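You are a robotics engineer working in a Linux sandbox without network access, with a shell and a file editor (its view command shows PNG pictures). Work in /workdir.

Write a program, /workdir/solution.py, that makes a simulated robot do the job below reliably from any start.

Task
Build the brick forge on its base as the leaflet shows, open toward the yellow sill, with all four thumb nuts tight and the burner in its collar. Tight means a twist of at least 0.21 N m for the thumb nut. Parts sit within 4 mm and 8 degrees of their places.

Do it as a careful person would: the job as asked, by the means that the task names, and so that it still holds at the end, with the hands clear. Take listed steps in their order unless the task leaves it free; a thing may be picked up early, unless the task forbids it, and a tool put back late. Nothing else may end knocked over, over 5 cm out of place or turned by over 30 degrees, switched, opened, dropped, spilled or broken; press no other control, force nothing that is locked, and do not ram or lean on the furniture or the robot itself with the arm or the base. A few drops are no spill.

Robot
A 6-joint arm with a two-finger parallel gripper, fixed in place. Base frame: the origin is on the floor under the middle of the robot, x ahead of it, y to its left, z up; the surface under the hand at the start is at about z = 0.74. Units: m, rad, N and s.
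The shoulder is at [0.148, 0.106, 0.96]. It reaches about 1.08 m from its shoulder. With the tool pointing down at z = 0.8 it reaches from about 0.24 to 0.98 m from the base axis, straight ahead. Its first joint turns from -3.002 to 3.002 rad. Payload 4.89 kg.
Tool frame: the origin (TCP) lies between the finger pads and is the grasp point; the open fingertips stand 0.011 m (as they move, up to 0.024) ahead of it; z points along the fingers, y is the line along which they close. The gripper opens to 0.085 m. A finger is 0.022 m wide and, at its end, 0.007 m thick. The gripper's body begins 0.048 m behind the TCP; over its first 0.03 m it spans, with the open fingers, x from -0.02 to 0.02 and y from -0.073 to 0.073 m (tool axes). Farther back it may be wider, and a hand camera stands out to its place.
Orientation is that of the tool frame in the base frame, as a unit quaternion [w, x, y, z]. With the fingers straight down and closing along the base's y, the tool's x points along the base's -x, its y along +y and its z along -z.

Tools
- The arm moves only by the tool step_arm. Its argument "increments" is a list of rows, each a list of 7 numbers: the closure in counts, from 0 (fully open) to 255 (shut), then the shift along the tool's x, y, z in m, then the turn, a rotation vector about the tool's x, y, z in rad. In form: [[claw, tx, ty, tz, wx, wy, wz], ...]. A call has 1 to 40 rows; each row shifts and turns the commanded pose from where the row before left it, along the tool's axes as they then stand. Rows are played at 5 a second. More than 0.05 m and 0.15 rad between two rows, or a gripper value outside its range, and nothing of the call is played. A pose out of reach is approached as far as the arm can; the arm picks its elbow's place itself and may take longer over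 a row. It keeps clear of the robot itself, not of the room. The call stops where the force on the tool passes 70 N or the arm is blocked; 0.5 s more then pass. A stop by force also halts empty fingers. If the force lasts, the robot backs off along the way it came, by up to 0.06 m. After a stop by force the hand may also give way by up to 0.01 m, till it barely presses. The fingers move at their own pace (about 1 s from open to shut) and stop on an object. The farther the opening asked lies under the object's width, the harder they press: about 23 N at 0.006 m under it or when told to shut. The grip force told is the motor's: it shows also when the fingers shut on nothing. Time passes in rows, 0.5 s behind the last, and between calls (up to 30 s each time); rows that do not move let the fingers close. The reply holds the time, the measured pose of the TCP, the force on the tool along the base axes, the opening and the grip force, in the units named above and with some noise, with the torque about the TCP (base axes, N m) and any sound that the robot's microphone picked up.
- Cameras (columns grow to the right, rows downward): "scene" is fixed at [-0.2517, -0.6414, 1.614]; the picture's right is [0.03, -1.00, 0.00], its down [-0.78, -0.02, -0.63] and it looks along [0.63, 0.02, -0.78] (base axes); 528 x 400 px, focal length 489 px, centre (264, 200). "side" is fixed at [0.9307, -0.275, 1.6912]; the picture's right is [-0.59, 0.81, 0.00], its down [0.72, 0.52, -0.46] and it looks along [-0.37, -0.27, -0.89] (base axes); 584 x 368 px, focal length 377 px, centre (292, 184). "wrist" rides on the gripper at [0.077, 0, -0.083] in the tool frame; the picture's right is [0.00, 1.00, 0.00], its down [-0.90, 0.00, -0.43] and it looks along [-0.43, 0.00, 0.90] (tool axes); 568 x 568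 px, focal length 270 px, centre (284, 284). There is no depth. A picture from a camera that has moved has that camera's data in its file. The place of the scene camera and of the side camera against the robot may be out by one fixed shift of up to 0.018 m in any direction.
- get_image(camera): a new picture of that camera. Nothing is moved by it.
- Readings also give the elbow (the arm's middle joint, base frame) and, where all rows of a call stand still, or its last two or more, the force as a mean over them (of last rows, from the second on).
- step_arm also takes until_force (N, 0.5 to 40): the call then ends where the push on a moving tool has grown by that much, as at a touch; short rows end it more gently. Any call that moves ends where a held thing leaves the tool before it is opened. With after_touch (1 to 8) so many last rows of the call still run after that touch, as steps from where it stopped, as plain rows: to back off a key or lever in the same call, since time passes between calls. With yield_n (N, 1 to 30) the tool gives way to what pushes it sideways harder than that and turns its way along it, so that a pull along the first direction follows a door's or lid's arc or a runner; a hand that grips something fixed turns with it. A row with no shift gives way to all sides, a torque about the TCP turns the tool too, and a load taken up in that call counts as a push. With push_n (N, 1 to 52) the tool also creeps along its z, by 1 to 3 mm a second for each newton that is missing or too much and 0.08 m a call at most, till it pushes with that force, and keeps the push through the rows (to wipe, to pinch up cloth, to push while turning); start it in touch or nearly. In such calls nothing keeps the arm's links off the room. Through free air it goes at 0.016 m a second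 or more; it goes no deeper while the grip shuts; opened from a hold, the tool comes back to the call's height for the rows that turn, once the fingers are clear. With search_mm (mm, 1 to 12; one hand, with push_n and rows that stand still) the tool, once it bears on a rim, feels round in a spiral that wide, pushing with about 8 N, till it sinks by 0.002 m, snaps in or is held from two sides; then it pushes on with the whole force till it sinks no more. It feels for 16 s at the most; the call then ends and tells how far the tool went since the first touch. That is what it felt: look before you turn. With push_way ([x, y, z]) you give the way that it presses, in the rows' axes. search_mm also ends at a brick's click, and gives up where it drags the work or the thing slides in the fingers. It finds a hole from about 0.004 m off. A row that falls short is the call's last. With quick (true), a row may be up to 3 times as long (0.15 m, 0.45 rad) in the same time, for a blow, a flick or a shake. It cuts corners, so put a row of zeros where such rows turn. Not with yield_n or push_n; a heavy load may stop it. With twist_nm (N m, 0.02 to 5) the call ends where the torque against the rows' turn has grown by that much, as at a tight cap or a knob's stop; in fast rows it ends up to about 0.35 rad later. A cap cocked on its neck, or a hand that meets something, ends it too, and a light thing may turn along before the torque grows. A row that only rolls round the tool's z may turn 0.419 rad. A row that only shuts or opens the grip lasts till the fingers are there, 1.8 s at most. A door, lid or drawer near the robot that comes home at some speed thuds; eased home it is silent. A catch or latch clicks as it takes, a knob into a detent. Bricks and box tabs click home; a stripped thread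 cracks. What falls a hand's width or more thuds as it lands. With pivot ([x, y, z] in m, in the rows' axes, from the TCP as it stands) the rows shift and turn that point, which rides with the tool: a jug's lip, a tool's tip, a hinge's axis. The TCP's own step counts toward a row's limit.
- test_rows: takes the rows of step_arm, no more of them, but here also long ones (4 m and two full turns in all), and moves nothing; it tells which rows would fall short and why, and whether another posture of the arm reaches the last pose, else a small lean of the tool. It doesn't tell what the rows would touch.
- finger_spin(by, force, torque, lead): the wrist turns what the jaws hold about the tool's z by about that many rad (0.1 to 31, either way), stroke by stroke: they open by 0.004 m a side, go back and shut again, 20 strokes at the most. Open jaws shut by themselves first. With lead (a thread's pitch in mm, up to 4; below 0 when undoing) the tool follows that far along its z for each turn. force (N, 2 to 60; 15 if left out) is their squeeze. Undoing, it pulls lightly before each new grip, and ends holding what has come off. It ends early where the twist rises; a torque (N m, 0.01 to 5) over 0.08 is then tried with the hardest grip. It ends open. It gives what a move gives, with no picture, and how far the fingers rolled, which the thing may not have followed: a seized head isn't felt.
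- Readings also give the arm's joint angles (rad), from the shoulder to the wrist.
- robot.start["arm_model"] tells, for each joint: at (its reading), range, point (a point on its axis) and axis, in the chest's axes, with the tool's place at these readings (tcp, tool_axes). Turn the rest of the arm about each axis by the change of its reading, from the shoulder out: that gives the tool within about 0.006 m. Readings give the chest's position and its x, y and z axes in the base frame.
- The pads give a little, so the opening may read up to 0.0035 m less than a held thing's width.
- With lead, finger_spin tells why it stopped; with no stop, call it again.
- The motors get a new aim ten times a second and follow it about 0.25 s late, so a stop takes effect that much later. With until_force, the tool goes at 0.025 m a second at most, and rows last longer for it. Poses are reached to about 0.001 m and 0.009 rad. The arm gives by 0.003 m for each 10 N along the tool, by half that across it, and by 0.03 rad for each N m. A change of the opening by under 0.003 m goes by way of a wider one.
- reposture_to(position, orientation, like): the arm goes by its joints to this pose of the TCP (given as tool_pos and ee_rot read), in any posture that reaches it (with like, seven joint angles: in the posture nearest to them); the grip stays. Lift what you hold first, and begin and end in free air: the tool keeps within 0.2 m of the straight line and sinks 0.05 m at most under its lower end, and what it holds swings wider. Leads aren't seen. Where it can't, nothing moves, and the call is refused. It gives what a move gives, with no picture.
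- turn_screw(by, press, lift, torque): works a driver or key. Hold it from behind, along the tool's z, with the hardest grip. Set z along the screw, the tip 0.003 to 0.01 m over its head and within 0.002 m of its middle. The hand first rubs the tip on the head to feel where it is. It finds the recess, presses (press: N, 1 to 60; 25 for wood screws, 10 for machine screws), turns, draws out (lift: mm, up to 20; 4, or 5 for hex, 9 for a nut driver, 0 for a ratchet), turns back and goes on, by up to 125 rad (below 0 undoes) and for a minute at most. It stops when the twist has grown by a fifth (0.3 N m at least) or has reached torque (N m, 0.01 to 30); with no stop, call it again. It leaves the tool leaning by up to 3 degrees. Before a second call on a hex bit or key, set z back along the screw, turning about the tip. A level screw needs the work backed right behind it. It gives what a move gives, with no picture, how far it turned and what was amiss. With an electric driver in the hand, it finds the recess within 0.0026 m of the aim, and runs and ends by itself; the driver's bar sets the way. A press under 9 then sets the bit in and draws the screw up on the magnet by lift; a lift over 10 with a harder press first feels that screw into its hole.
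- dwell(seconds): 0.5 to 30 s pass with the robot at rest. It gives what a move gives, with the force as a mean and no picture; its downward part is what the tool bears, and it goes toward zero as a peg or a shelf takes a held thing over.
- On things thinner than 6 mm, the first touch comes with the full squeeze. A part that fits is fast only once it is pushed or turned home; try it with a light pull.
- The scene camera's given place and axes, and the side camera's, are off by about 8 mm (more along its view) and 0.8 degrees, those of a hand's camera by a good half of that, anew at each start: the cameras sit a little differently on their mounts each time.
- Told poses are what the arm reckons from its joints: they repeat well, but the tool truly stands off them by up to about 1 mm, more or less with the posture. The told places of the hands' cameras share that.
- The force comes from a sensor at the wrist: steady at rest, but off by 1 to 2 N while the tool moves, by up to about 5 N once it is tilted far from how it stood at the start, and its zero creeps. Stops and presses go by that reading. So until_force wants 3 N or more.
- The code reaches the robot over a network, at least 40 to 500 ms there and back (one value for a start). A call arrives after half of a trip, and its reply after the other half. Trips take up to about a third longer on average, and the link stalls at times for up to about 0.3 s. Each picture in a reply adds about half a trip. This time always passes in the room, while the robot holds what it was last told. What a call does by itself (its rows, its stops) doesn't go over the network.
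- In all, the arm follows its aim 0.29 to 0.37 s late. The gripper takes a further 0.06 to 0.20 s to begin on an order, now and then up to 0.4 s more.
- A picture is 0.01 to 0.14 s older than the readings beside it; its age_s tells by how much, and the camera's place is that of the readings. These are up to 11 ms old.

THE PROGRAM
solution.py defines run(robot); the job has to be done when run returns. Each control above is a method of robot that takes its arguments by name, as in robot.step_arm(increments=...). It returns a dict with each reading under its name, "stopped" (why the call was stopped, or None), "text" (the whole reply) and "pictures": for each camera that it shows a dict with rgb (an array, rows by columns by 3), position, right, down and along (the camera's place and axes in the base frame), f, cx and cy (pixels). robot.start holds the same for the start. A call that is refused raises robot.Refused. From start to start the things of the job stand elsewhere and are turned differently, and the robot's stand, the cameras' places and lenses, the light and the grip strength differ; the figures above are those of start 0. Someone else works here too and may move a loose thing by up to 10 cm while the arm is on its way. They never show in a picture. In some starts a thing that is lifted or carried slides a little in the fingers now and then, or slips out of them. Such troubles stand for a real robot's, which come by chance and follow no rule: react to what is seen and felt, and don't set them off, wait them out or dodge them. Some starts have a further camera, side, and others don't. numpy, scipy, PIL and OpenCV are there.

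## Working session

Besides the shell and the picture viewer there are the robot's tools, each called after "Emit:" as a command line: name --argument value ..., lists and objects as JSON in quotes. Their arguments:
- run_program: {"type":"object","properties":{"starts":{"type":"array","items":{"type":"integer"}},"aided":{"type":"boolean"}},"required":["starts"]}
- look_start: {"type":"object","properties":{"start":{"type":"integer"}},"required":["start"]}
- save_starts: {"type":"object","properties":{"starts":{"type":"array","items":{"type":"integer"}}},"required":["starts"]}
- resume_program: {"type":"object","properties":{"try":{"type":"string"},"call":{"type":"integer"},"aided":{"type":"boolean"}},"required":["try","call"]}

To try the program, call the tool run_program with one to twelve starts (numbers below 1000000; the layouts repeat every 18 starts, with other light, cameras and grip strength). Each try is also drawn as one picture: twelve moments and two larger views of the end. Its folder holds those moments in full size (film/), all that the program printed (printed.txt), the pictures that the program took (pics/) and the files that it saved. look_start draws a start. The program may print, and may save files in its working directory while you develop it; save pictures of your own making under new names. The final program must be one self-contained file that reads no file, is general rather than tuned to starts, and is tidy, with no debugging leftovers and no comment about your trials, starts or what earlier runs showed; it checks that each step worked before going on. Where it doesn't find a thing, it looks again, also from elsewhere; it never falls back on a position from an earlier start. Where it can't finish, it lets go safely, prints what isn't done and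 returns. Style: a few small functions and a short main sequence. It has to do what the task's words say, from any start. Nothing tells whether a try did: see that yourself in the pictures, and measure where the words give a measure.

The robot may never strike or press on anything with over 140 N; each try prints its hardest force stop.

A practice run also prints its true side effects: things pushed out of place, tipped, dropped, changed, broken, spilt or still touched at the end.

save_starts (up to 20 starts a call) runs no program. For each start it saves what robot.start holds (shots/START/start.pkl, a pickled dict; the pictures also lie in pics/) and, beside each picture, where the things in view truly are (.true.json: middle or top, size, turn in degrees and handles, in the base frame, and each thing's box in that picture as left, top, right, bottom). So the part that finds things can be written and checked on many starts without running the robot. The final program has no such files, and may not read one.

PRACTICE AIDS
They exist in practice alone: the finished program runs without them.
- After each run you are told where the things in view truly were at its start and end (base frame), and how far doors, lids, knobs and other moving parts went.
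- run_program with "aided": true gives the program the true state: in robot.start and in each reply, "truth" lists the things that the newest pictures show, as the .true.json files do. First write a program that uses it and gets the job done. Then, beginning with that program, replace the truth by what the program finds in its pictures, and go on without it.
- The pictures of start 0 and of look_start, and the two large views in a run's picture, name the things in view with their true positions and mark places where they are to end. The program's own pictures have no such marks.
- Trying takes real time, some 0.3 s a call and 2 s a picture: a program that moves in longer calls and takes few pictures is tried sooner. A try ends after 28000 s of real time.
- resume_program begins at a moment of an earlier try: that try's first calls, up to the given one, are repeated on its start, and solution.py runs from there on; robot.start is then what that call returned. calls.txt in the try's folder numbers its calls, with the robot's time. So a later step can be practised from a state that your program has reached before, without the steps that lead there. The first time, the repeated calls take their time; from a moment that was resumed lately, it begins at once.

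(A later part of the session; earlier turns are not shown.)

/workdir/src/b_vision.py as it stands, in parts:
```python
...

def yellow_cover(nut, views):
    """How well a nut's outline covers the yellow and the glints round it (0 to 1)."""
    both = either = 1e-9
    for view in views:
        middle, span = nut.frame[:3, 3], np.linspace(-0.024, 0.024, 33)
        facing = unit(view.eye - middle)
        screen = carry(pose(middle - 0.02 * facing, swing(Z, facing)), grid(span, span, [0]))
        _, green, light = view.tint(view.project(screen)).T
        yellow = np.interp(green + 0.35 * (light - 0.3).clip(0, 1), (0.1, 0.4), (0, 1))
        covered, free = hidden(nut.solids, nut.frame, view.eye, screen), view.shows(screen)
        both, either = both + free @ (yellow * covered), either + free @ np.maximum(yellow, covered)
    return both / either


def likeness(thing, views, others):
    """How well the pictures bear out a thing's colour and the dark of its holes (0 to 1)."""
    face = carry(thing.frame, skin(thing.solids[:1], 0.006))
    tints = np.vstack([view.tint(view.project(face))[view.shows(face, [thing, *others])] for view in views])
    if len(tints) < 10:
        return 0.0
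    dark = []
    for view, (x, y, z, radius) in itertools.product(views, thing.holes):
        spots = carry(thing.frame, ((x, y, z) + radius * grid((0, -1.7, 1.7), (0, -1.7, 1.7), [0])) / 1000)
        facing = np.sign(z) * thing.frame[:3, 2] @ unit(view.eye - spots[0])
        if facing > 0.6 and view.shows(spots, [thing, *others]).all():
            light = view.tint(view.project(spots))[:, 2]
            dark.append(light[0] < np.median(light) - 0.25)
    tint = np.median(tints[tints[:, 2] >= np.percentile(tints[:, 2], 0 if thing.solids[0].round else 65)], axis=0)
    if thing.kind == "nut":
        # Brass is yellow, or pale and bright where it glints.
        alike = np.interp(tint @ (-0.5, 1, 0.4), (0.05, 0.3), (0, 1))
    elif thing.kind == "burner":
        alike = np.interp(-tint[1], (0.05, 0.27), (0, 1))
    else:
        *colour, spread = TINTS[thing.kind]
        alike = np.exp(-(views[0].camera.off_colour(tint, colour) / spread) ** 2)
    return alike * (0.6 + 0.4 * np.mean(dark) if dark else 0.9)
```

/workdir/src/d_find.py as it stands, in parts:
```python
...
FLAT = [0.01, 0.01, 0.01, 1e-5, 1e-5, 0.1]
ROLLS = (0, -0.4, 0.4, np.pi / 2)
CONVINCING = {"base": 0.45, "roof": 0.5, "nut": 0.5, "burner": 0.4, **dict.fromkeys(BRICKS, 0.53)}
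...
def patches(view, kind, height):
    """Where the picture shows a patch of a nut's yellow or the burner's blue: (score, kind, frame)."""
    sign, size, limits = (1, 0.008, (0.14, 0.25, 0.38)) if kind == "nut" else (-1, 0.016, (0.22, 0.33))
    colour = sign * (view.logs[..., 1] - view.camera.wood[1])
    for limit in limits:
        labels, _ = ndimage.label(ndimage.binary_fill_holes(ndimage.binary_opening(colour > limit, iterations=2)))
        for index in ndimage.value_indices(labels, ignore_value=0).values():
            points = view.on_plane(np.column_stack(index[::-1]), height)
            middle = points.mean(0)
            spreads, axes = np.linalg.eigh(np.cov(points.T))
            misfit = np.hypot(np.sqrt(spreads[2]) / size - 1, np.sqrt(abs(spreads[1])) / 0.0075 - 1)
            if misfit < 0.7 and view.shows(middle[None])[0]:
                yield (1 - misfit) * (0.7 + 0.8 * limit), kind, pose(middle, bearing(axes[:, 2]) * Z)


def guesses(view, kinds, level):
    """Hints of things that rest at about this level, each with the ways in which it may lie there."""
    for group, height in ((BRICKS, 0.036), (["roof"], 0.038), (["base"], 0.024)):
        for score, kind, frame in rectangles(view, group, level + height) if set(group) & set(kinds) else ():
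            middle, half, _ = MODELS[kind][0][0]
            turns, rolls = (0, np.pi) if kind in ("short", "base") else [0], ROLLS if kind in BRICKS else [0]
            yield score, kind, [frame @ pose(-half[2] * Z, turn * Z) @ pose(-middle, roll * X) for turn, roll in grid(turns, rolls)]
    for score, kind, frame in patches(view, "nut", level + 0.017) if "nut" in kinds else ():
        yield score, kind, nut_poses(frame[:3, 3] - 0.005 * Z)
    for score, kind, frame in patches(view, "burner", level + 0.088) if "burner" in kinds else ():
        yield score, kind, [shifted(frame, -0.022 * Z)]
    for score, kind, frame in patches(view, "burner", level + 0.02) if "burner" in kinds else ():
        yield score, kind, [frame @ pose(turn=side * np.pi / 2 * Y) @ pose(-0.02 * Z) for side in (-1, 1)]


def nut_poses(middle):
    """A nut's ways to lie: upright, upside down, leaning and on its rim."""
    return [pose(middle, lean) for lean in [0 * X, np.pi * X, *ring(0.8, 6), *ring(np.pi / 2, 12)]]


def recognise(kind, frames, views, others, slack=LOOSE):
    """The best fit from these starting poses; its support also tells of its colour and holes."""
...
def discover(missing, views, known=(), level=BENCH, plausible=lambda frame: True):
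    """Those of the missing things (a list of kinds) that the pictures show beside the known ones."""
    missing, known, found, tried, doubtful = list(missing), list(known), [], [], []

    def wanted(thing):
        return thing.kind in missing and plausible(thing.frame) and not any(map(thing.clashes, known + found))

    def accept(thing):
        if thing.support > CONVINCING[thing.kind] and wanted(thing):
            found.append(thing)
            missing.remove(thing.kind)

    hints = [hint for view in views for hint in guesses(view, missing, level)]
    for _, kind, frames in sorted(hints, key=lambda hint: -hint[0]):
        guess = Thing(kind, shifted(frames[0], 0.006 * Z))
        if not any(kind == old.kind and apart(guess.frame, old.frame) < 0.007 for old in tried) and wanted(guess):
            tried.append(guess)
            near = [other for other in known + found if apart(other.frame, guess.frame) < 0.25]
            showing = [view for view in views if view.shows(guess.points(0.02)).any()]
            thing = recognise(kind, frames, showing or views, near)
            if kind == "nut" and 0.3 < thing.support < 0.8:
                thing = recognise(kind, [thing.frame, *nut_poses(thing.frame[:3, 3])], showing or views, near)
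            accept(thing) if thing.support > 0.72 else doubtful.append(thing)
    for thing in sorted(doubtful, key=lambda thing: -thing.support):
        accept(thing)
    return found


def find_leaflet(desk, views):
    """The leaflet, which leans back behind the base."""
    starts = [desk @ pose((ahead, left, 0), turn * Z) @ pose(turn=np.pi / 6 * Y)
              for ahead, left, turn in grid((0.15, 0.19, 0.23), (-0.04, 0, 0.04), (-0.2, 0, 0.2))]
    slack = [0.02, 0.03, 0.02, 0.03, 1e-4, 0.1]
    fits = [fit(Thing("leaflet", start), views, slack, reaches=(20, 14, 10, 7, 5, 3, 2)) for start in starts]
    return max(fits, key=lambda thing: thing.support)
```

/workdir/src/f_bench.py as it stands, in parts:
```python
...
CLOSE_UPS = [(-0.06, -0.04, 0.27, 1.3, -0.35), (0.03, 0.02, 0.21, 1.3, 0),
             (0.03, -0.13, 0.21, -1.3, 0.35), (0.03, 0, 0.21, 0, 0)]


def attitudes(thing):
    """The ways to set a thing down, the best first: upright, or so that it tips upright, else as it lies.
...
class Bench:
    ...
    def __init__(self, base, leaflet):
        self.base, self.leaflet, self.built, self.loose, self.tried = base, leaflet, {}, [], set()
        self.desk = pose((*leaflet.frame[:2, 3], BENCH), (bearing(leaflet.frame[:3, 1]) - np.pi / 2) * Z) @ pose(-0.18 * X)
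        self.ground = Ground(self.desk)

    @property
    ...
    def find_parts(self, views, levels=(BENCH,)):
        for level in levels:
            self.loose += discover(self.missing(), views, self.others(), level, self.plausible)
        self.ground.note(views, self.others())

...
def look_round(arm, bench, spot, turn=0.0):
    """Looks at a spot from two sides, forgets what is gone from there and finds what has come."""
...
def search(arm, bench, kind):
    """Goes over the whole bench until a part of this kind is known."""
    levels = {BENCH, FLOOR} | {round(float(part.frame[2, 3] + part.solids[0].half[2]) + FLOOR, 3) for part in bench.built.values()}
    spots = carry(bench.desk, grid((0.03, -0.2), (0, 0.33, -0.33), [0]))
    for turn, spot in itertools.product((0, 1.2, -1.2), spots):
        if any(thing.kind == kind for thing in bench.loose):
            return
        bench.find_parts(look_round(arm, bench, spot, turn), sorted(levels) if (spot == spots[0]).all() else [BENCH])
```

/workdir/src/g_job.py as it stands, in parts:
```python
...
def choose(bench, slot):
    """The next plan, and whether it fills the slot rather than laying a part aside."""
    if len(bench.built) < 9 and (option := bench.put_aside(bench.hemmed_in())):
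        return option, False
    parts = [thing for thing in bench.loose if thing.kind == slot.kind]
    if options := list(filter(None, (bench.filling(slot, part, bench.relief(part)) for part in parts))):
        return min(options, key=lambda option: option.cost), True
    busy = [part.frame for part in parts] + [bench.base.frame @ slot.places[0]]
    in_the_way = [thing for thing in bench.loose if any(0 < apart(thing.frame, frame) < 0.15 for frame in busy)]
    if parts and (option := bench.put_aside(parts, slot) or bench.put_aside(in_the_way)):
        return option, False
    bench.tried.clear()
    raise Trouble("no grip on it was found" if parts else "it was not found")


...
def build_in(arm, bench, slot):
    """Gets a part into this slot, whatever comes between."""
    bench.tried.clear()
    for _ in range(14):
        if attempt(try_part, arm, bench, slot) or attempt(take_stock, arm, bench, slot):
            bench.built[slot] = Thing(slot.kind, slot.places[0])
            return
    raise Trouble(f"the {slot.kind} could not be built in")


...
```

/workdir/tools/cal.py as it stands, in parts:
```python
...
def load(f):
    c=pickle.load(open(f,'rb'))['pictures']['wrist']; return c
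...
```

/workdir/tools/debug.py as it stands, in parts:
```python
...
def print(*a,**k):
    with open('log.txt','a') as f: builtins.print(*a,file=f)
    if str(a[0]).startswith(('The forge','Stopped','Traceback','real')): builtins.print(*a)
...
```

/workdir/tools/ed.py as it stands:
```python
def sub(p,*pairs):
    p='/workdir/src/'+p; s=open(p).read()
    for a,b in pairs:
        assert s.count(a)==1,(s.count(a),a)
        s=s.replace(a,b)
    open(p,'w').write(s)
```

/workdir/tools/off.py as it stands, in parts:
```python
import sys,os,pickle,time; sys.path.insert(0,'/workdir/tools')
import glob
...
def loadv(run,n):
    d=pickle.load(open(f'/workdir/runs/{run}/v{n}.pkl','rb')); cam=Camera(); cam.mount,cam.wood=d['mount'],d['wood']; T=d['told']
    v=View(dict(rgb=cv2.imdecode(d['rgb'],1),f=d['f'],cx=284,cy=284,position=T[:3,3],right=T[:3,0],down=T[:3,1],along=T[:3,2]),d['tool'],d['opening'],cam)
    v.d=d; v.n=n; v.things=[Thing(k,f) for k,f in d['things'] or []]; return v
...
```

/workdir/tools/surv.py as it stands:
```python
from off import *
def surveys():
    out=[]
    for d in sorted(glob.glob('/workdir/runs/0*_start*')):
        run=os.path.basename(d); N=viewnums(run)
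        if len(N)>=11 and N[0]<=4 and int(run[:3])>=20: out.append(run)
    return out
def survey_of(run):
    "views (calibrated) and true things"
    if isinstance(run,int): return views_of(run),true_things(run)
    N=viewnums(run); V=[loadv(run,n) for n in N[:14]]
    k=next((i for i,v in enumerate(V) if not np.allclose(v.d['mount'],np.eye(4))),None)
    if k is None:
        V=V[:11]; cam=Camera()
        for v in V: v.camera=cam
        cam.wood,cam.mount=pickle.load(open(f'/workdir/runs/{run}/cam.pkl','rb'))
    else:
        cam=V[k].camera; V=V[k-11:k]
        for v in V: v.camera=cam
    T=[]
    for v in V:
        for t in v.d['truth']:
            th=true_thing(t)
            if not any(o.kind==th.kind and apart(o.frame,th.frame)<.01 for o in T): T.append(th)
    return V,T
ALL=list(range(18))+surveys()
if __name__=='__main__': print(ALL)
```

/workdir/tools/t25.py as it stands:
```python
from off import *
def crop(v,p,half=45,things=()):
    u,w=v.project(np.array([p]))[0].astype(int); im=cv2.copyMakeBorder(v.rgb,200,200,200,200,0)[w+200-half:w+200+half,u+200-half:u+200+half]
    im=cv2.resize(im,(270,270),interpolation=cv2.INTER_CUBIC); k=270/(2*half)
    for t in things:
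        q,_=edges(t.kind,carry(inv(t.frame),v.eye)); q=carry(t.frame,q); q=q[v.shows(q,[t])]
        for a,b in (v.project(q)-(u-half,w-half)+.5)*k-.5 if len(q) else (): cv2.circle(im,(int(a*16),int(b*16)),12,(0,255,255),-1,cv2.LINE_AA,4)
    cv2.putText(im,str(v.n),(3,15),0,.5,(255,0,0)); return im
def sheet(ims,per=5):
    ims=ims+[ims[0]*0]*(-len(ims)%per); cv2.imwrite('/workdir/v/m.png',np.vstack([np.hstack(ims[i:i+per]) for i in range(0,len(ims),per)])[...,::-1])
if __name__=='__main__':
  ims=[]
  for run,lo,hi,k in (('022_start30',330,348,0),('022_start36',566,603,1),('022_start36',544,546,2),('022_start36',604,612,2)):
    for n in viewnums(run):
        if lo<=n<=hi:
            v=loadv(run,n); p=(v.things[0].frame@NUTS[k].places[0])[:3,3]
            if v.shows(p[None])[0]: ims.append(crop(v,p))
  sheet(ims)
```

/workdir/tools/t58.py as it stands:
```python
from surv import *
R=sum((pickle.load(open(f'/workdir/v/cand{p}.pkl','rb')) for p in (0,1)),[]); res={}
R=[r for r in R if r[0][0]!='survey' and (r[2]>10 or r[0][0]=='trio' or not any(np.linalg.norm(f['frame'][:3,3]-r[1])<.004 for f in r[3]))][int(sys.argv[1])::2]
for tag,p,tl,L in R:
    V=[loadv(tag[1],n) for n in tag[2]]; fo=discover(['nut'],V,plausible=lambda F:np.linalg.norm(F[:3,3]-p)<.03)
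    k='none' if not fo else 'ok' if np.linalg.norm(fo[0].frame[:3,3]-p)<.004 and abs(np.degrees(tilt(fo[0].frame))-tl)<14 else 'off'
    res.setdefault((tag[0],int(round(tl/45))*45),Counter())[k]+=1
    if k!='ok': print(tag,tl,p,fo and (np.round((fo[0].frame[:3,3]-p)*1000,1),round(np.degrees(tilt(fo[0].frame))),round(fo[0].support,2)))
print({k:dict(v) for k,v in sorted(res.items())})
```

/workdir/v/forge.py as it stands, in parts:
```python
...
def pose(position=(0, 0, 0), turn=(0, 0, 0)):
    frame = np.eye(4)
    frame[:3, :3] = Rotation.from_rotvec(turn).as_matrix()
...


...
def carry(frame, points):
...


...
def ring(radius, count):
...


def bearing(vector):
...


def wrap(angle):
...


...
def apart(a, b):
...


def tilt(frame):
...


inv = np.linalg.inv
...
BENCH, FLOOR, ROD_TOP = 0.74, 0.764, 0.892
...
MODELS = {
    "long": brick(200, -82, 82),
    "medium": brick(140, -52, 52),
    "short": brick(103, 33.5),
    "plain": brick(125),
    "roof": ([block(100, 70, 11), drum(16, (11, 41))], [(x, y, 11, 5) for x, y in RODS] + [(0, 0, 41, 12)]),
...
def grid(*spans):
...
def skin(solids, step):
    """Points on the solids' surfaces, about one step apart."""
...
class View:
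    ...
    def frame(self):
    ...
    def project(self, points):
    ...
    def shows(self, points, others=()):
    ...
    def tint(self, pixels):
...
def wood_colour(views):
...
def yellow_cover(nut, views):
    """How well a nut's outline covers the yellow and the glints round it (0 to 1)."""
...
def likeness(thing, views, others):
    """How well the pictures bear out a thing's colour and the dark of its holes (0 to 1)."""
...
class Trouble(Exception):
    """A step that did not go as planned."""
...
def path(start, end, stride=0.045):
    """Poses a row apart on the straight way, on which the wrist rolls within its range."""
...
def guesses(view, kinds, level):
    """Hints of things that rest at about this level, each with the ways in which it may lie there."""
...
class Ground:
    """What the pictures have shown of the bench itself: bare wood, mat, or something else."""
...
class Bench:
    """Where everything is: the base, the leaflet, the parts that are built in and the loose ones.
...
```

View /workdir/v/m.png

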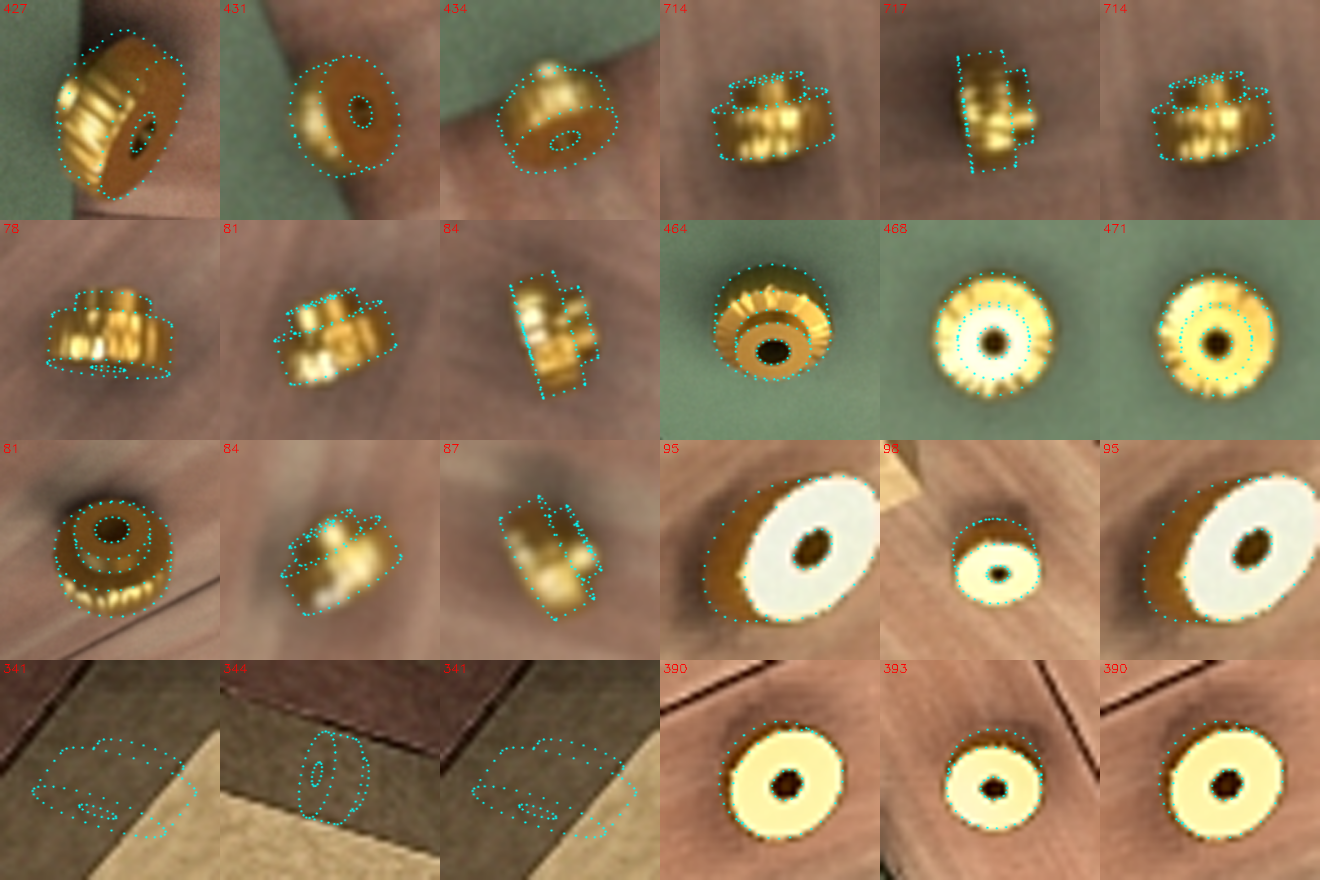

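```bash
cd /workdir && cat > /tmp/e1.py <<'E'
import sys; sys.path.insert(0,'/workdir/tools')
from ed import sub
sub('d_find.py',('''    """A nut's ways to lie: upright, upside down, leaning and on its rim."""
    return [pose(middle, lean) for lean in [0 * X, np.pi * X, *ring(0.8, 6), *ring(np.pi / 2, 12)]]
''','''    """The ways to lie for a nut that has its wheel here: upright, upside down, leaning and on its rim."""
    return [pose(middle, lean) @ pose(-WHEEL) for lean in [0 * X, np.pi * X, *ring(0.8, 6), *ring(np.pi / 2, 12)]]
'''),('nut_poses(frame[:3, 3] - 0.005 * Z)','nut_poses(frame[:3, 3] - 0.003 * Z)'),('nut_poses(thing.frame[:3, 3])','nut_poses(carry(thing.frame, WHEEL))'),
('ROLLS = (','WHEEL = MODELS["nut"][0][0].middle\nROLLS = ('))
E
python3 /tmp/e1.py; cat > tools/t60.py <<'E'
from surv import *
import off
def tints(t,V):
    face=carry(t.frame,skin(t.solids[:1],.006)); T=np.vstack([v.tint(v.project(face))[v.shows(face,[t])] for v in V]); return T
def line(t,V):
    T=tints(t,V); m=np.median(T,0); s=T@(-.5,1,.4); l=likeness(t,V,[])
    return f'edge {t.support/max(l,1e-3):.2f} like {l:.2f} cover {yellow_cover(t,V):.2f} tilt {np.degrees(tilt(t.frame)):3.0f} med {np.round(m,2)} p50 {np.percentile(s,50):.2f} p80 {np.percentile(s,80):.2f} g80 {np.percentile(T[:,1],80):.2f}'
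if sys.argv[1]=='true':
    R=sum((pickle.load(open(f'/workdir/v/cand{p}.pkl','rb')) for p in (0,1)),[])
    for tag,p,tl,L in R:
        if tag[0]!='survey' and 10<tl<100:
            V=[loadv(tag[1],n) for n in tag[2]]; t=recognise('nut',nut_poses(p),V,[])
            if likeness(t,V,[])<.85: print(tag[1],line(t,V))
else:
    off.likeness=lambda t,v,o,old=likeness:1.0 if t.kind=='nut' else old(t,v,o)
    for run in [r for r in ALL if r not in ('022_start30','022_start32','022_start37')][::2]:
        V,T=survey_of(run); base=next(t for t in T if t.kind=='base')
        outward,yaw=bearing(base.frame[:3,3]),bearing(base.frame[:3,0]); desk=pose((*base.frame[:2,3],BENCH),(outward+wrap(4*(yaw-outward))/4)*Z)
        b=Bench(base,find_leaflet(desk,V[:7])); 
        for W in ([V[1],V[4]],[V[5],V[6]],[V[2],V[3]]):
            for t in discover(['nut']*6,W,T+[b.leaflet],BENCH,b.plausible):
                t.support*=likeness(t,W,[]); print(run,np.round(carry(inv(b.desk),t.frame[:3,3]),2),line(t,W),flush=True)
E
cd tools && time (python3 t60.py true > /tmp/o0 & python3 t60.py false >/tmp/o1; wait); cat /tmp/o0; echo; cat /tmp/o1
```

```text
022_start30 edge 0.70 like 0.74 cover 0.72 tilt  95 med [ 0.04  0.38 -0.27] p50 0.32 p80 0.50 g80 0.58
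022_start30 edge 0.49 like 0.60 cover 0.72 tilt  41 med [ 0.03  0.28 -0.11] p50 0.27 p80 0.47 g80 0.40
022_start30 edge 0.53 like 0.62 cover 0.77 tilt  44 med [ 0.02  0.27 -0.09] p50 0.25 p80 0.48 g80 0.39
024_start40 edge 0.81 like 0.85 cover 0.82 tilt  93 med [0.08 0.32 0.02] p50 0.32 p80 0.49 g80 0.50
025_start60 edge 0.78 like 0.80 cover 0.75 tilt  86 med [ 0.01  0.28 -0.02] p50 0.37 p80 0.51 g80 0.49
022_start29 edge 0.81 like 0.61 cover 0.80 tilt  87 med [ 0.03  0.36 -0.3 ] p50 0.26 p80 0.56 g80 0.56
022_start29 edge 0.80 like 0.50 cover 0.80 tilt  89 med [ 0.03  0.34 -0.34] p50 0.16 p80 0.47 g80 0.50
024_start30 edge 0.64 like 0.43 cover 0.81 tilt  59 med [ 0.05  0.34 -0.22] p50 0.30 p80 0.49 g80 0.59
024_start30 edge 0.53 like 0.73 cover 0.84 tilt  45 med [ 0.07  0.37 -0.26] p50 0.30 p80 0.49 g80 0.62
024_start30 edge 0.68 like 0.71 cover 0.87 tilt  46 med [ 0.07  0.35 -0.22] p50 0.34 p80 0.50 g80 0.59
026_start60 edge 0.76 like 0.79 cover 0.66 tilt  89 med [-0.    0.26  0.02] p50 0.35 p80 0.53 g80 0.44
026_start60 edge 0.71 like 0.51 cover 0.80 tilt  89 med [ 0.02  0.26 -0.15] p50 0.30 p80 0.50 g80 0.47
026_start60 edge 0.69 like 0.82 cover 0.78 tilt  85 med [ 0.05  0.36 -0.15] p50 0.36 p80 0.76 g80 0.71
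026_start63 edge 0.71 like 0.76 cover 0.68 tilt  84 med [ 0.02  0.3  -0.07] p50 0.28 p80 0.53 g80 0.51
026_start63 edge 0.72 like 0.66 cover 0.80 tilt  88 med [ 0.03  0.28 -0.13] p50 0.24 p80 0.49 g80 0.51

0 [-0.08 -0.41  0.02] edge 0.00 like 0.00 cover 0.49 tilt  46 med [ 0.03  0.25 -0.68] p50 -0.03 p80 0.02 g80 0.34
0 [-0.07 -0.42  0.02] edge 0.00 like 0.00 cover 0.33 tilt  99 med [-0.02  0.17 -0.63] p50 -0.03 p80 0.09 g80 0.26
2 [-0.08 -0.39  0.01] edge 0.63 like 0.08 cover 0.46 tilt  46 med [ 0.03  0.25 -0.39] p50 0.10 p80 0.13 g80 0.33
2 [-0.03 -0.52  0.01] edge 0.00 like 0.00 cover 0.20 tilt 111 med [-0.15 -0.32 -0.41] p50 -0.37 p80 -0.09 g80 0.04
2 [-0.07 -0.4   0.02] edge 0.00 like 0.00 cover 0.30 tilt  91 med [-0.04  0.12 -0.59] p50 0.06 p80 0.20 g80 0.26
4 [-0.07 -0.39  0.01] edge 0.00 like 0.00 cover 0.49 tilt   0 med [ 0.02  0.29 -0.67] p50 0.02 p80 0.07 g80 0.36
4 [-0.06 -0.4   0.02] edge 0.00 like 0.00 cover 0.33 tilt  99 med [-0.02  0.13 -0.28] p50 0.08 p80 0.15 g80 0.22
6 [-0.09 -0.4   0.01] edge 0.00 like 0.00 cover 0.62 tilt  49 med [ 0.04  0.25 -0.49] p50 0.04 p80 0.14 g80 0.40
6 [-0.09 -0.41  0.03] edge 0.63 like 0.05 cover 0.34 tilt  35 med [-0.    0.16 -0.24] p50 0.07 p80 0.17 g80 0.21
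6 [ 0.07 -0.42  0.02] edge 0.00 like 0.00 cover 0.10 tilt  91 med [-0.29  0.13 -0.88] p50 -0.05 p80 0.08 g80 0.16
8 [-0.2  -0.42  0.01] edge 0.00 like 0.00 cover 0.59 tilt  77 med [-0.13 -0.1   0.05] p50 0.08 p80 0.42 g80 0.35
8 [-0.07 -0.4   0.02] edge 0.52 like 0.25 cover 0.43 tilt 180 med [ 0.04  0.24 -0.18] p50 0.15 p80 0.22 g80 0.32
10 [-0.08 -0.38  0.01] edge 0.00 like 0.00 cover 0.48 tilt  49 med [-0.02  0.21 -0.49] p50 0.07 p80 0.13 g80 0.36
10 [-0.08 -0.38  0.02] edge 0.00 like 0.00 cover 0.25 tilt  55 med [-0.02  0.16 -0.74] p50 -0.02 p80 0.13 g80 0.26
12 [-0.07 -0.44  0.01] edge 0.00 like 0.00 cover 0.54 tilt  49 med [ 0.04  0.28 -0.72] p50 -0.01 p80 0.05 g80 0.37
12 [-0.05 -0.44  0.01] edge 0.00 like 0.00 cover 0.35 tilt  85 med [-0.03  0.15 -0.45] p50 0.09 p80 0.13 g80 0.33
12 [-0.08 -0.44  0.03] edge 0.00 like 0.00 cover 0.26 tilt  48 med [-0.08  0.13 -0.69] p50 -0.03 p80 0.07 g80 0.31
14 [-0.07 -0.39  0.02] edge 0.00 like 0.00 cover 0.51 tilt  49 med [ 0.05  0.27 -0.57] p50 0.02 p80 0.06 g80 0.34
14 [-0.06 -0.4   0.02] edge 0.00 like 0.00 cover 0.36 tilt  99 med [-0.    0.14 -0.4 ] p50 0.05 p80 0.16 g80 0.32
16 [-0.07 -0.42  0.02] edge 0.58 like 0.20 cover 0.41 tilt 180 med [-0.05  0.17 -0.17] p50 0.13 p80 0.21 g80 0.31
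16 [-0.07 -0.41  0.02] edge 0.00 like 0.00 cover 0.26 tilt  97 med [-0.04  0.1  -0.27] p50 0.08 p80 0.15 g80 0.20
022_start22 [-0.07 -0.39  0.01] edge 0.00 like 0.00 cover 0.51 tilt  49 med [-0.02  0.19 -0.6 ] p50 -0.01 p80 0.04 g80 0.31
022_start22 [-0.06 -0.39  0.01] edge 0.00 like 0.00 cover 0.34 tilt  87 med [ 0.    0.15 -0.6 ] p50 -0.02 p80 0.09 g80 0.30
022_start24 [-0.09 -0.4   0.01] edge 0.00 like 0.00 cover 0.53 tilt  48 med [ 0.03  0.26 -0.5 ] p50 0.04 p80 0.10 g80 0.35
022_start24 [-0.09 -0.4   0.03] edge 0.53 like 0.25 cover 0.32 tilt 180 med [-0.01  0.14 -0.04] p50 0.13 p80 0.20 g80 0.22
022_start28 [-0.08 -0.38  0.01] edge 0.00 like 0.00 cover 0.49 tilt  51 med [-0.02  0.21 -0.44] p50 0.06 p80 0.12 g80 0.33
022_start28 [-0.08 -0.38  0.03] edge 0.63 like 0.02 cover 0.26 tilt  22 med [-0.02  0.13 -0.2 ] p50 0.08 p80 0.17 g80 0.19
022_start35 [-0.08 -0.38  0.01] edge 0.00 like 0.00 cover 0.57 tilt  46 med [ 0.04  0.27 -0.72] p50 0.01 p80 0.08 g80 0.38
022_start35 [-0.26 -0.37  0.02] edge 0.00 like 0.00 cover 0.36 tilt  88 med [-0.    0.02 -0.39] p50 -0.09 p80 0.42 g80 0.34
022_start35 [0.   0.42 0.01] edge 0.57 like 0.60 cover 0.29 tilt 180 med [-0.11  0.15  0.58] p50 0.44 p80 0.45 g80 0.16
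022_start35 [-0.08 -0.39  0.03] edge 0.00 like 0.00 cover 0.26 tilt 180 med [ 0.01  0.15 -0.47] p50 0.05 p80 0.16 g80 0.19
022_start38 [-0.08 -0.4   0.02] edge 0.52 like 0.14 cover 0.41 tilt 180 med [ 0.02  0.23 -0.28] p50 0.11 p80 0.18 g80 0.29
022_start38 [-0.07 -0.39  0.03] edge 0.53 like 0.44 cover 0.20 tilt  94 med [-0.05  0.13  0.05] p50 0.20 p80 0.28 g80 0.18
024_start32 [-0.07 -0.4   0.02] edge 0.58 like 0.05 cover 0.36 tilt 180 med [ 0.06  0.27 -0.4 ] p50 0.08 p80 0.17 g80 0.33
024_start32 [-0.07 -0.39  0.03] edge 0.54 like 0.23 cover 0.34 tilt 180 med [-0.01  0.14 -0.06] p50 0.13 p80 0.22 g80 0.26
024_start40 [-0.07 -0.39  0.01] edge 0.00 like 0.00 cover 0.50 tilt  45 med [ 0.04  0.25 -0.48] p50 0.04 p80 0.07 g80 0.33
024_start40 [-0.07 -0.39  0.02] edge 0.00 like 0.00 cover 0.30 tilt  55 med [ 0.03  0.19 -0.63] p50 -0.02 p80 0.11 g80 0.32
024_start43 [-0.07 -0.38  0.02] edge 0.00 like 0.00 cover 0.43 tilt  51 med [ 0.04  0.25 -0.71] p50 -0.05 p80 0.05 g80 0.30
024_start43 [-0.07 -0.39  0.03] edge 0.00 like 0.00 cover 0.23 tilt  45 med [ 0.    0.13 -0.43] p50 0.03 p80 0.14 g80 0.25
024_start43 [-0.01 -0.44  0.01] edge 0.00 like 0.00 cover 0.20 tilt  69 med [-0.    0.01 -0.11] p50 -0.06 p80 0.13 g80 0.10
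024_start46 [-0.08 -0.37  0.01] edge 0.00 like 0.00 cover 0.43 tilt  47 med [-0.04  0.18 -0.58] p50 -0.01 p80 0.05 g80 0.31
024_start49 [-0.09 -0.38  0.02] edge 0.00 like 0.00 cover 0.52 tilt  48 med [ 0.08  0.25 -0.64] p50 -0.02 p80 0.05 g80 0.37
024_start49 [-0.08 -0.39  0.02] edge 0.56 like 0.19 cover 0.40 tilt  67 med [ 0.03  0.18 -0.14] p50 0.12 p80 0.18 g80 0.30
024_start52 [-0.09 -0.4   0.01] edge 0.00 like 0.00 cover 0.28 tilt  98 med [-0.09  0.06 -0.28] p50 0.03 p80 0.24 g80 0.37
024_start52 [-0.07 -0.4   0.02] edge 0.53 like 0.01 cover 0.35 tilt  91 med [-0.03  0.12 -0.21] p50 0.12 p80 0.17 g80 0.23
025_start56 [-0.08 -0.41  0.02] edge 0.50 like 0.20 cover 0.41 tilt 180 med [ 0.03  0.24 -0.22] p50 0.12 p80 0.18 g80 0.36
025_start56 [-0.08 -0.4   0.02] edge 0.67 like 0.12 cover 0.31 tilt  29 med [-0.02  0.14 -0.17] p50 0.12 p80 0.17 g80 0.23
025_start56 [-0.04 -0.55  0.01] edge 0.00 like 0.00 cover 0.27 tilt  64 med [-0.02  0.01 -0.35] p50 -0.10 p80 -0.02 g80 0.04
025_start60 [-0.09 -0.4   0.02] edge 0.00 like 0.00 cover 0.56 tilt  50 med [ 0.05  0.27 -0.67] p50 -0.02 p80 0.06 g80 0.39
025_start60 [-0.05 -0.13  0.03] edge 0.00 like 0.00 cover 0.23 tilt  77 med [-0.11  0.01 -0.15] p50 -0.10 p80 0.29 g80 0.27
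025_start60 [ 0.07 -0.42  0.02] edge 0.00 like 0.00 cover 0.13 tilt  97 med [-0.32  0.15 -0.88] p50 -0.04 p80 -0.02 g80 0.17
025_start60 [-0.09 -0.4   0.03] edge 0.50 like 0.01 cover 0.39 tilt 180 med [ 0.03  0.19 -0.31] p50 0.06 p80 0.12 g80 0.25
025_start71 [-0.08 -0.38  0.01] edge 0.00 like 0.00 cover 0.56 tilt  49 med [ 0.03  0.22 -0.62] p50 0.02 p80 0.08 g80 0.37
025_start71 [-0.26 -0.37  0.01] edge 0.00 like 0.00 cover 0.40 tilt  77 med [ 0.01  0.   -0.43] p50 -0.14 p80 0.17 g80 0.23
025_start71 [-0.26 -0.37  0.03] edge 0.00 like 0.00 cover 0.41 tilt  91 med [ 0.    0.02 -0.2 ] p50 -0.07 p80 0.37 g80 0.29
025_start71 [-0.08 -0.39  0.01] edge 0.00 like 0.00 cover 0.26 tilt  53 med [ 0.01  0.18 -0.51] p50 0.02 p80 0.11 g80 0.28
026_start57 [-0.23 -0.22  0.01] edge 0.00 like 0.00 cover 0.29 tilt 100 med [-0.04 -0.   -0.07] p50 -0.01 p80 0.04 g80 0.01
026_start57 [-0.22 -0.12  0.03] edge 0.00 like 0.00 cover 0.25 tilt 107 med [-0.02  0.   -0.11] p50 -0.05 p80 0.05 g80 0.02
026_start62 [-0.07 -0.39  0.01] edge 0.61 like 0.01 cover 0.54 tilt  47 med [-0.    0.24 -0.47] p50 0.08 p80 0.12 g80 0.37
026_start68 [-0.07 -0.39  0.01] edge 0.00 like 0.00 cover 0.49 tilt  47 med [-0.02  0.21 -0.65] p50 -0.03 p80 0.02 g80 0.34
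026_start68 [-0.06 -0.39  0.01] edge 0.00 like 0.00 cover 0.29 tilt  90 med [-0.02  0.12 -0.29] p50 0.06 p80 0.15 g80 0.27
real	4m14.895s
user	4m47.023s
sys	0m0.672s
```

```bash
cd /workdir && cat > /tmp/e1.py <<'E'
import sys; sys.path.insert(0,'/workdir/tools')
from ed import sub
sub('b_vision.py',('alike = np.interp(tint @ (-0.5, 1, 0.4), (0.05, 0.3), (0, 1))','alike = np.interp(np.percentile(tints @ (-0.5, 1, 0.4), 80), (0.15, 0.4), (0, 1))'))
sub('f_bench.py',('''    spots = carry(bench.desk, grid((0.03, -0.2), (0, 0.33, -0.33), [0]))
    for turn, spot in itertools.product((0, 1.2, -1.2), spots):
        if any(thing.kind == kind for thing in bench.loose):
            return
        bench.find_parts(look_round(arm, bench, spot, turn), sorted(levels) if (spot == spots[0]).all() else [BENCH])
''','''    for _ in LOOKOUTS:
        if any(thing.kind == kind for thing in bench.loose):
            return
        turn, ahead, left = next(bench.lookouts)
        views = look_round(arm, bench, carry(bench.desk, np.array([ahead, left, 0])), turn)
        bench.find_parts(views, sorted(levels) if ahead > 0 == left else [BENCH])
'''),('''        self.ground = Ground(self.desk)
''','''        self.ground, self.lookouts = Ground(self.desk), itertools.cycle(LOOKOUTS)
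'''),('''             (0.03, -0.13, 0.21, -1.3, 0.35), (0.03, 0, 0.21, 0, 0)]
''','''             (0.03, -0.13, 0.21, -1.3, 0.35), (0.03, 0, 0.21, 0, 0)]
# Where a search goes: the turn of the tool, and the spot ahead and to the left.
LOOKOUTS = grid((0, 1.2, -1.2), (0.03, -0.2), (0, 0.33, -0.33))
'''),('"""Goes over the whole bench until a part of this kind is known."""','"""Goes over the whole bench, on from where the last search ended, until a part of this kind is known."""'))
sub('g_job.py',('''    bench.tried.clear()
    raise Trouble("no grip on it was found" if parts else "it was not found")''','''    bench.tried.clear()
    bench.loose = [thing for thing in bench.loose if thing not in parts]
    raise Trouble("no grip on it was found" if parts else "it was not found")'''),('range(14)','range(18)'))
E
python3 /tmp/e1.py; sed -i 's/if ahead > 0 == left else/if ahead > 0 and left == 0 else/' src/f_bench.py; cd tools && time (python3 t58.py 0 > /tmp/o0 & python3 t58.py 1 >/tmp/o1; wait); cat /tmp/o0 /tmp/o1 | sed 's/np.float64//g; s/array//g'
```

```text
('pair', '022_start30', [700, 703]) 50 [ 0.758 -0.302  0.753] (([-6. ,  5.1,  1.4]), 53, (0.62))
('pair', '025_start54', [95, 98]) 0 [ 0.733 -0.188  0.748] []
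{('pair', 0): {'none': 1}, ('pair', 45): {'ok': 3, 'off': 1}, ('pair', 90): {'ok': 14}, ('pair', 180): {'ok': 10}, ('trio', 0): {'ok': 8}, ('trio', 90): {'ok': 6}, ('trio', 180): {'ok': 1}}
('pair', '022_start30', [604, 607]) 50 [ 0.758 -0.302  0.753] []
('pair', '022_start35', [341, 344]) 0 [0.784 0.005 0.748] []
('pair', '022_start32', [390, 393]) 0 [ 0.583 -0.159  0.748] []
('pair', '026_start54', [125, 128]) 0 [ 0.585 -0.294  0.748] []
{('pair', 0): {'none': 3}, ('pair', 45): {'none': 1, 'ok': 2}, ('pair', 90): {'ok': 18}, ('pair', 180): {'ok': 6}, ('trio', 0): {'ok': 4}, ('trio', 45): {'ok': 2}, ('trio', 90): {'ok': 4}, ('trio', 180): {'ok': 3}}
real	0m48.569s
user	1m33.720s
sys	0m0.283s
```

```bash
cd /workdir && cat > /tmp/e1.py <<'E'
import sys; sys.path.insert(0,'/workdir/tools')
from ed import sub
sub('g_job.py',('if thing not in parts]','if thing not in parts[-1:]]'))
sub('b_vision.py',('''        _, green, light = view.tint(view.project(screen)).T
        yellow = np.interp(green + 0.35 * (light - 0.3).clip(0, 1), (0.1, 0.4), (0, 1))
''','''        yellow = np.interp(yellowness(view.tint(view.project(screen))), (0.1, 0.4), (0, 1))
'''),('''def yellow_cover(nut, views):
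    """How well a nut's outline covers the yellow and the glints round it (0 to 1)."""''','''def yellowness(tints):
    """How yellow these tints are, with an allowance for glints."""
    return tints[..., 1] + 0.35 * (tints[..., 2] - 0.3).clip(0, 1)


def yellow_cover(nut, views):
    """How well a nut's outline covers the yellow round it (0 to 1)."""'''))
sub('d_find.py',('''    sign, size, limits = (1, 0.008, (0.14, 0.25, 0.38)) if kind == "nut" else (-1, 0.016, (0.22, 0.33))
    colour = sign * (view.logs[..., 1] - view.camera.wood[1])
''','''    tints = view.logs - view.camera.wood
    colour, size, limits = {"nut": (yellowness(tints), 0.008, (0.14, 0.25, 0.38)),
                            "burner": (-tints[..., 1], 0.016, (0.22, 0.33))}[kind]
'''))
E
python3 /tmp/e1.py; cd tools && time (python3 t58.py 0 > /tmp/o0 & python3 t58.py 1 >/tmp/o1; wait); cat /tmp/o0 /tmp/o1 | sed 's/np.float64//g; s/array//g'; time (python3 t45.py 1 0 2 > /tmp/o0 & python3 t45.py 1 1 2 >/tmp/o1; wait); cat /tmp/o0 /tmp/o1
```

```text
('pair', '022_start30', [700, 703]) 50 [ 0.758 -0.302  0.753] (([-4.9, -0.3,  5.4]), 48, (0.57))
{('pair', 0): {'ok': 1}, ('pair', 45): {'ok': 3, 'off': 1}, ('pair', 90): {'ok': 14}, ('pair', 180): {'ok': 10}, ('trio', 0): {'ok': 8}, ('trio', 90): {'ok': 6}, ('trio', 180): {'ok': 1}}
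('pair', '022_start30', [604, 607]) 50 [ 0.758 -0.302  0.753] []
('pair', '022_start35', [341, 344]) 0 [0.784 0.005 0.748] []
{('pair', 0): {'none': 1, 'ok': 2}, ('pair', 45): {'none': 1, 'ok': 2}, ('pair', 90): {'ok': 18}, ('pair', 180): {'ok': 6}, ('trio', 0): {'ok': 4}, ('trio', 45): {'ok': 2}, ('trio', 90): {'ok': 4}, ('trio', 180): {'ok': 3}}
Still running in the background as job /tmp/bash_jobs.1000/13aea873ccd9 (pid 7921).
real	0m45.697s
user	1m28.993s
sys	0m0.312s
```

```bash
cat /tmp/o0 /tmp/o1
```

```text
0 30 L4.74 base 0.78   bare 1.00 missing [] false [] low []
2 26 L4.62 base 0.76   bare 1.00 missing [] false [] low []
4 32 L4.53 base 0.73   bare 1.00 missing [] false [] low [('burner', 0.55)]
6 32 L4.55 base 0.75   bare 1.00 missing [] false [] low []
8 51 L4.44 base 0.69   bare 1.00 missing [] false [] low []
10 38 L4.49 base 0.68   bare 1.00 missing [] false [] low []
12 33 L4.55 base 0.77   bare 1.00 missing [] false [] low []
14 29 L4.66 base 0.78   bare 1.00 missing [] false [] low []
16 34 L4.27 base 0.76   bare 1.00 missing [] false [] low []
022_start22 30 L4.56 base 0.76   bare 1.00 missing [] false [] low []
022_start24 31 L4.58 base 0.75   bare 1.00 missing [] false [] low []
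022_start28 32 L4.55 base 0.75   bare 1.00 missing [] false [] low []
022_start35 80 L4.48 base 0.72   bare 1.00 missing [] false [] low []
022_start38 45 L4.72 base 0.70   bare 1.00 missing [] false [] low []
024_start32 46 L4.69 base 0.72   bare 1.00 missing [] false [] low []
024_start40 35 L4.67 base 0.73   bare 1.00 missing [] false [] low []
024_start43 39 L4.81 base 0.77   bare 1.00 missing ['nut'] false [] low []
024_start46 36 L4.69 base 0.73   bare 1.00 missing [] false [] low []
024_start49 32 L4.61 base 0.75   bare 1.00 missing [] false [] low []
024_start52 37 L4.50 base 0.75   bare 1.00 missing [] false [] low []
025_start56 29 L4.45 base 0.75   bare 1.00 missing [] false [] low []
025_start60 52 L4.65 base 0.74   bare 1.00 missing [] false [] low []
025_start71 72 L4.34 base 0.74   bare 1.00 missing [] false [] low [('burner', 0.58)]
026_start57 38 L4.56 base 0.76   bare 1.00 missing [] false [] low []
026_start62 38 L4.51 base 0.73   bare 1.00 missing [] false [] low []
026_start68 27 L4.45 base 0.75   bare 1.00 missing [] false [] low [('burner', 0.6)]
1 40 L4.68 base 0.72   bare 1.00 missing [] false [('nut', 0.66)] low []
3 34 L4.59 base 0.75   bare 1.00 missing [] false [] low []
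5 36 L4.64 base 0.76   bare 1.00 missing [] false [] low []
7 40 L4.83 base 0.70   bare 1.00 missing [] false [] low []
9 33 L4.56 base 0.73   bare 1.00 missing [] false [] low []
11 31 L4.60 base 0.77   bare 1.00 missing [] false [] low []
13 30 L4.72 base 0.79   bare 1.00 missing [] false [] low []
15 31 L4.70 base 0.75   bare 1.00 missing [] false [] low []
17 85 L4.36 base 0.71   bare 1.00 missing [] false [] low [('burner', 0.54)]
022_start23 34 L4.38 base 0.74   bare 1.00 missing [] false [] low []
022_start26 36 L4.58 base 0.75   bare 1.00 missing [] false [] low []
022_start29 30 L4.77 base 0.75   bare 1.00 missing [] false [] low []
022_start36 31 L4.68 base 0.74   bare 1.00 missing [] false [] low []
024_start30 49 L4.66 base 0.74   bare 1.00 missing ['nut'] false [] low []
024_start37 46 L4.63 base 0.74   bare 1.00 missing [] false [] low []
024_start41 37 L4.72 base 0.75   bare 1.00 missing [] false [] low []
024_start45 35 L4.39 base 0.73   bare 1.00 missing [] false [] low []
024_start47 33 L4.59 base 0.75   bare 1.00 missing [] false [] low []
024_start51 35 L4.44 base 0.76   bare 1.00 missing [] false [] low []
025_start54 34 L4.68 base 0.75   bare 1.00 missing [] false [] low []
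025_start57 36 L4.55 base 0.77   bare 1.00 missing [] false [] low []
025_start62 39 L4.51 base 0.73   bare 1.00 missing [] false [] low []
026_start54 36 L4.68 base 0.74   bare 1.00 missing [] false [] low []
026_start60 55 L4.66 base 0.74   bare 1.00 missing [] false [] low []
026_start63 54 L4.74 base 0.67   bare 1.00 missing [] false [] low [('burner', 0.62)]
```

```bash
cd /workdir && cat > tools/t61.py <<'E'
from surv import *
from t25 import crop,sheet
ims=[]
for run in (1,'024_start30','024_start43'):
    V,T=survey_of(run); V=V[:7]; V[0].camera.wood=wood_colour(V)
    for t in T:
        if t.kind!='nut': continue
        p=t.frame[:3,3]; fo=discover(['nut'],V,[o for o in T if o.kind!='nut'],plausible=lambda F:np.linalg.norm(F[:3,3]-p)<.03)
        good=fo and apart(fo[0].frame,t.frame)<.008 and abs(np.degrees(tilt(fo[0].frame))-t.tilt)<8
        if not good or fo[0].support<.7:
            W=[v for v in V if v.shows(p[None])[0]]; H=[h for v in V for h in guesses(v,['nut'],BENCH) if np.linalg.norm(h[2][0][:3,3]-p)<.03]
            r=fo[0] if fo else recognise('nut',nut_poses(p),W,[])
            print(run,p,t.tilt,bool(fo),len(H),np.round((r.frame[:3,3]-p)*1000,1),round(np.degrees(tilt(r.frame))),round(r.support,2),likeness(r,W,[]))
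            for v in (W*5)[:5]: v.n=0; ims.append(crop(v,p,20,[r]))
sheet(ims)
E
cd tools && python3 t61.py
```

```text
1 [ 0.487 -0.505  0.753] 50 True 18 [ 0.5 -0.3 -0.9] 38 0.66 1.0
024_start30 [ 0.758 -0.302  0.753] 51 False 10 [-1.4 -1.   0.8] 46 0.42 0.9
024_start43 [ 0.603 -0.115  0.748] 0 False 2 [ 0.6 -0.6 -0. ] 0 0.91 1.0
```

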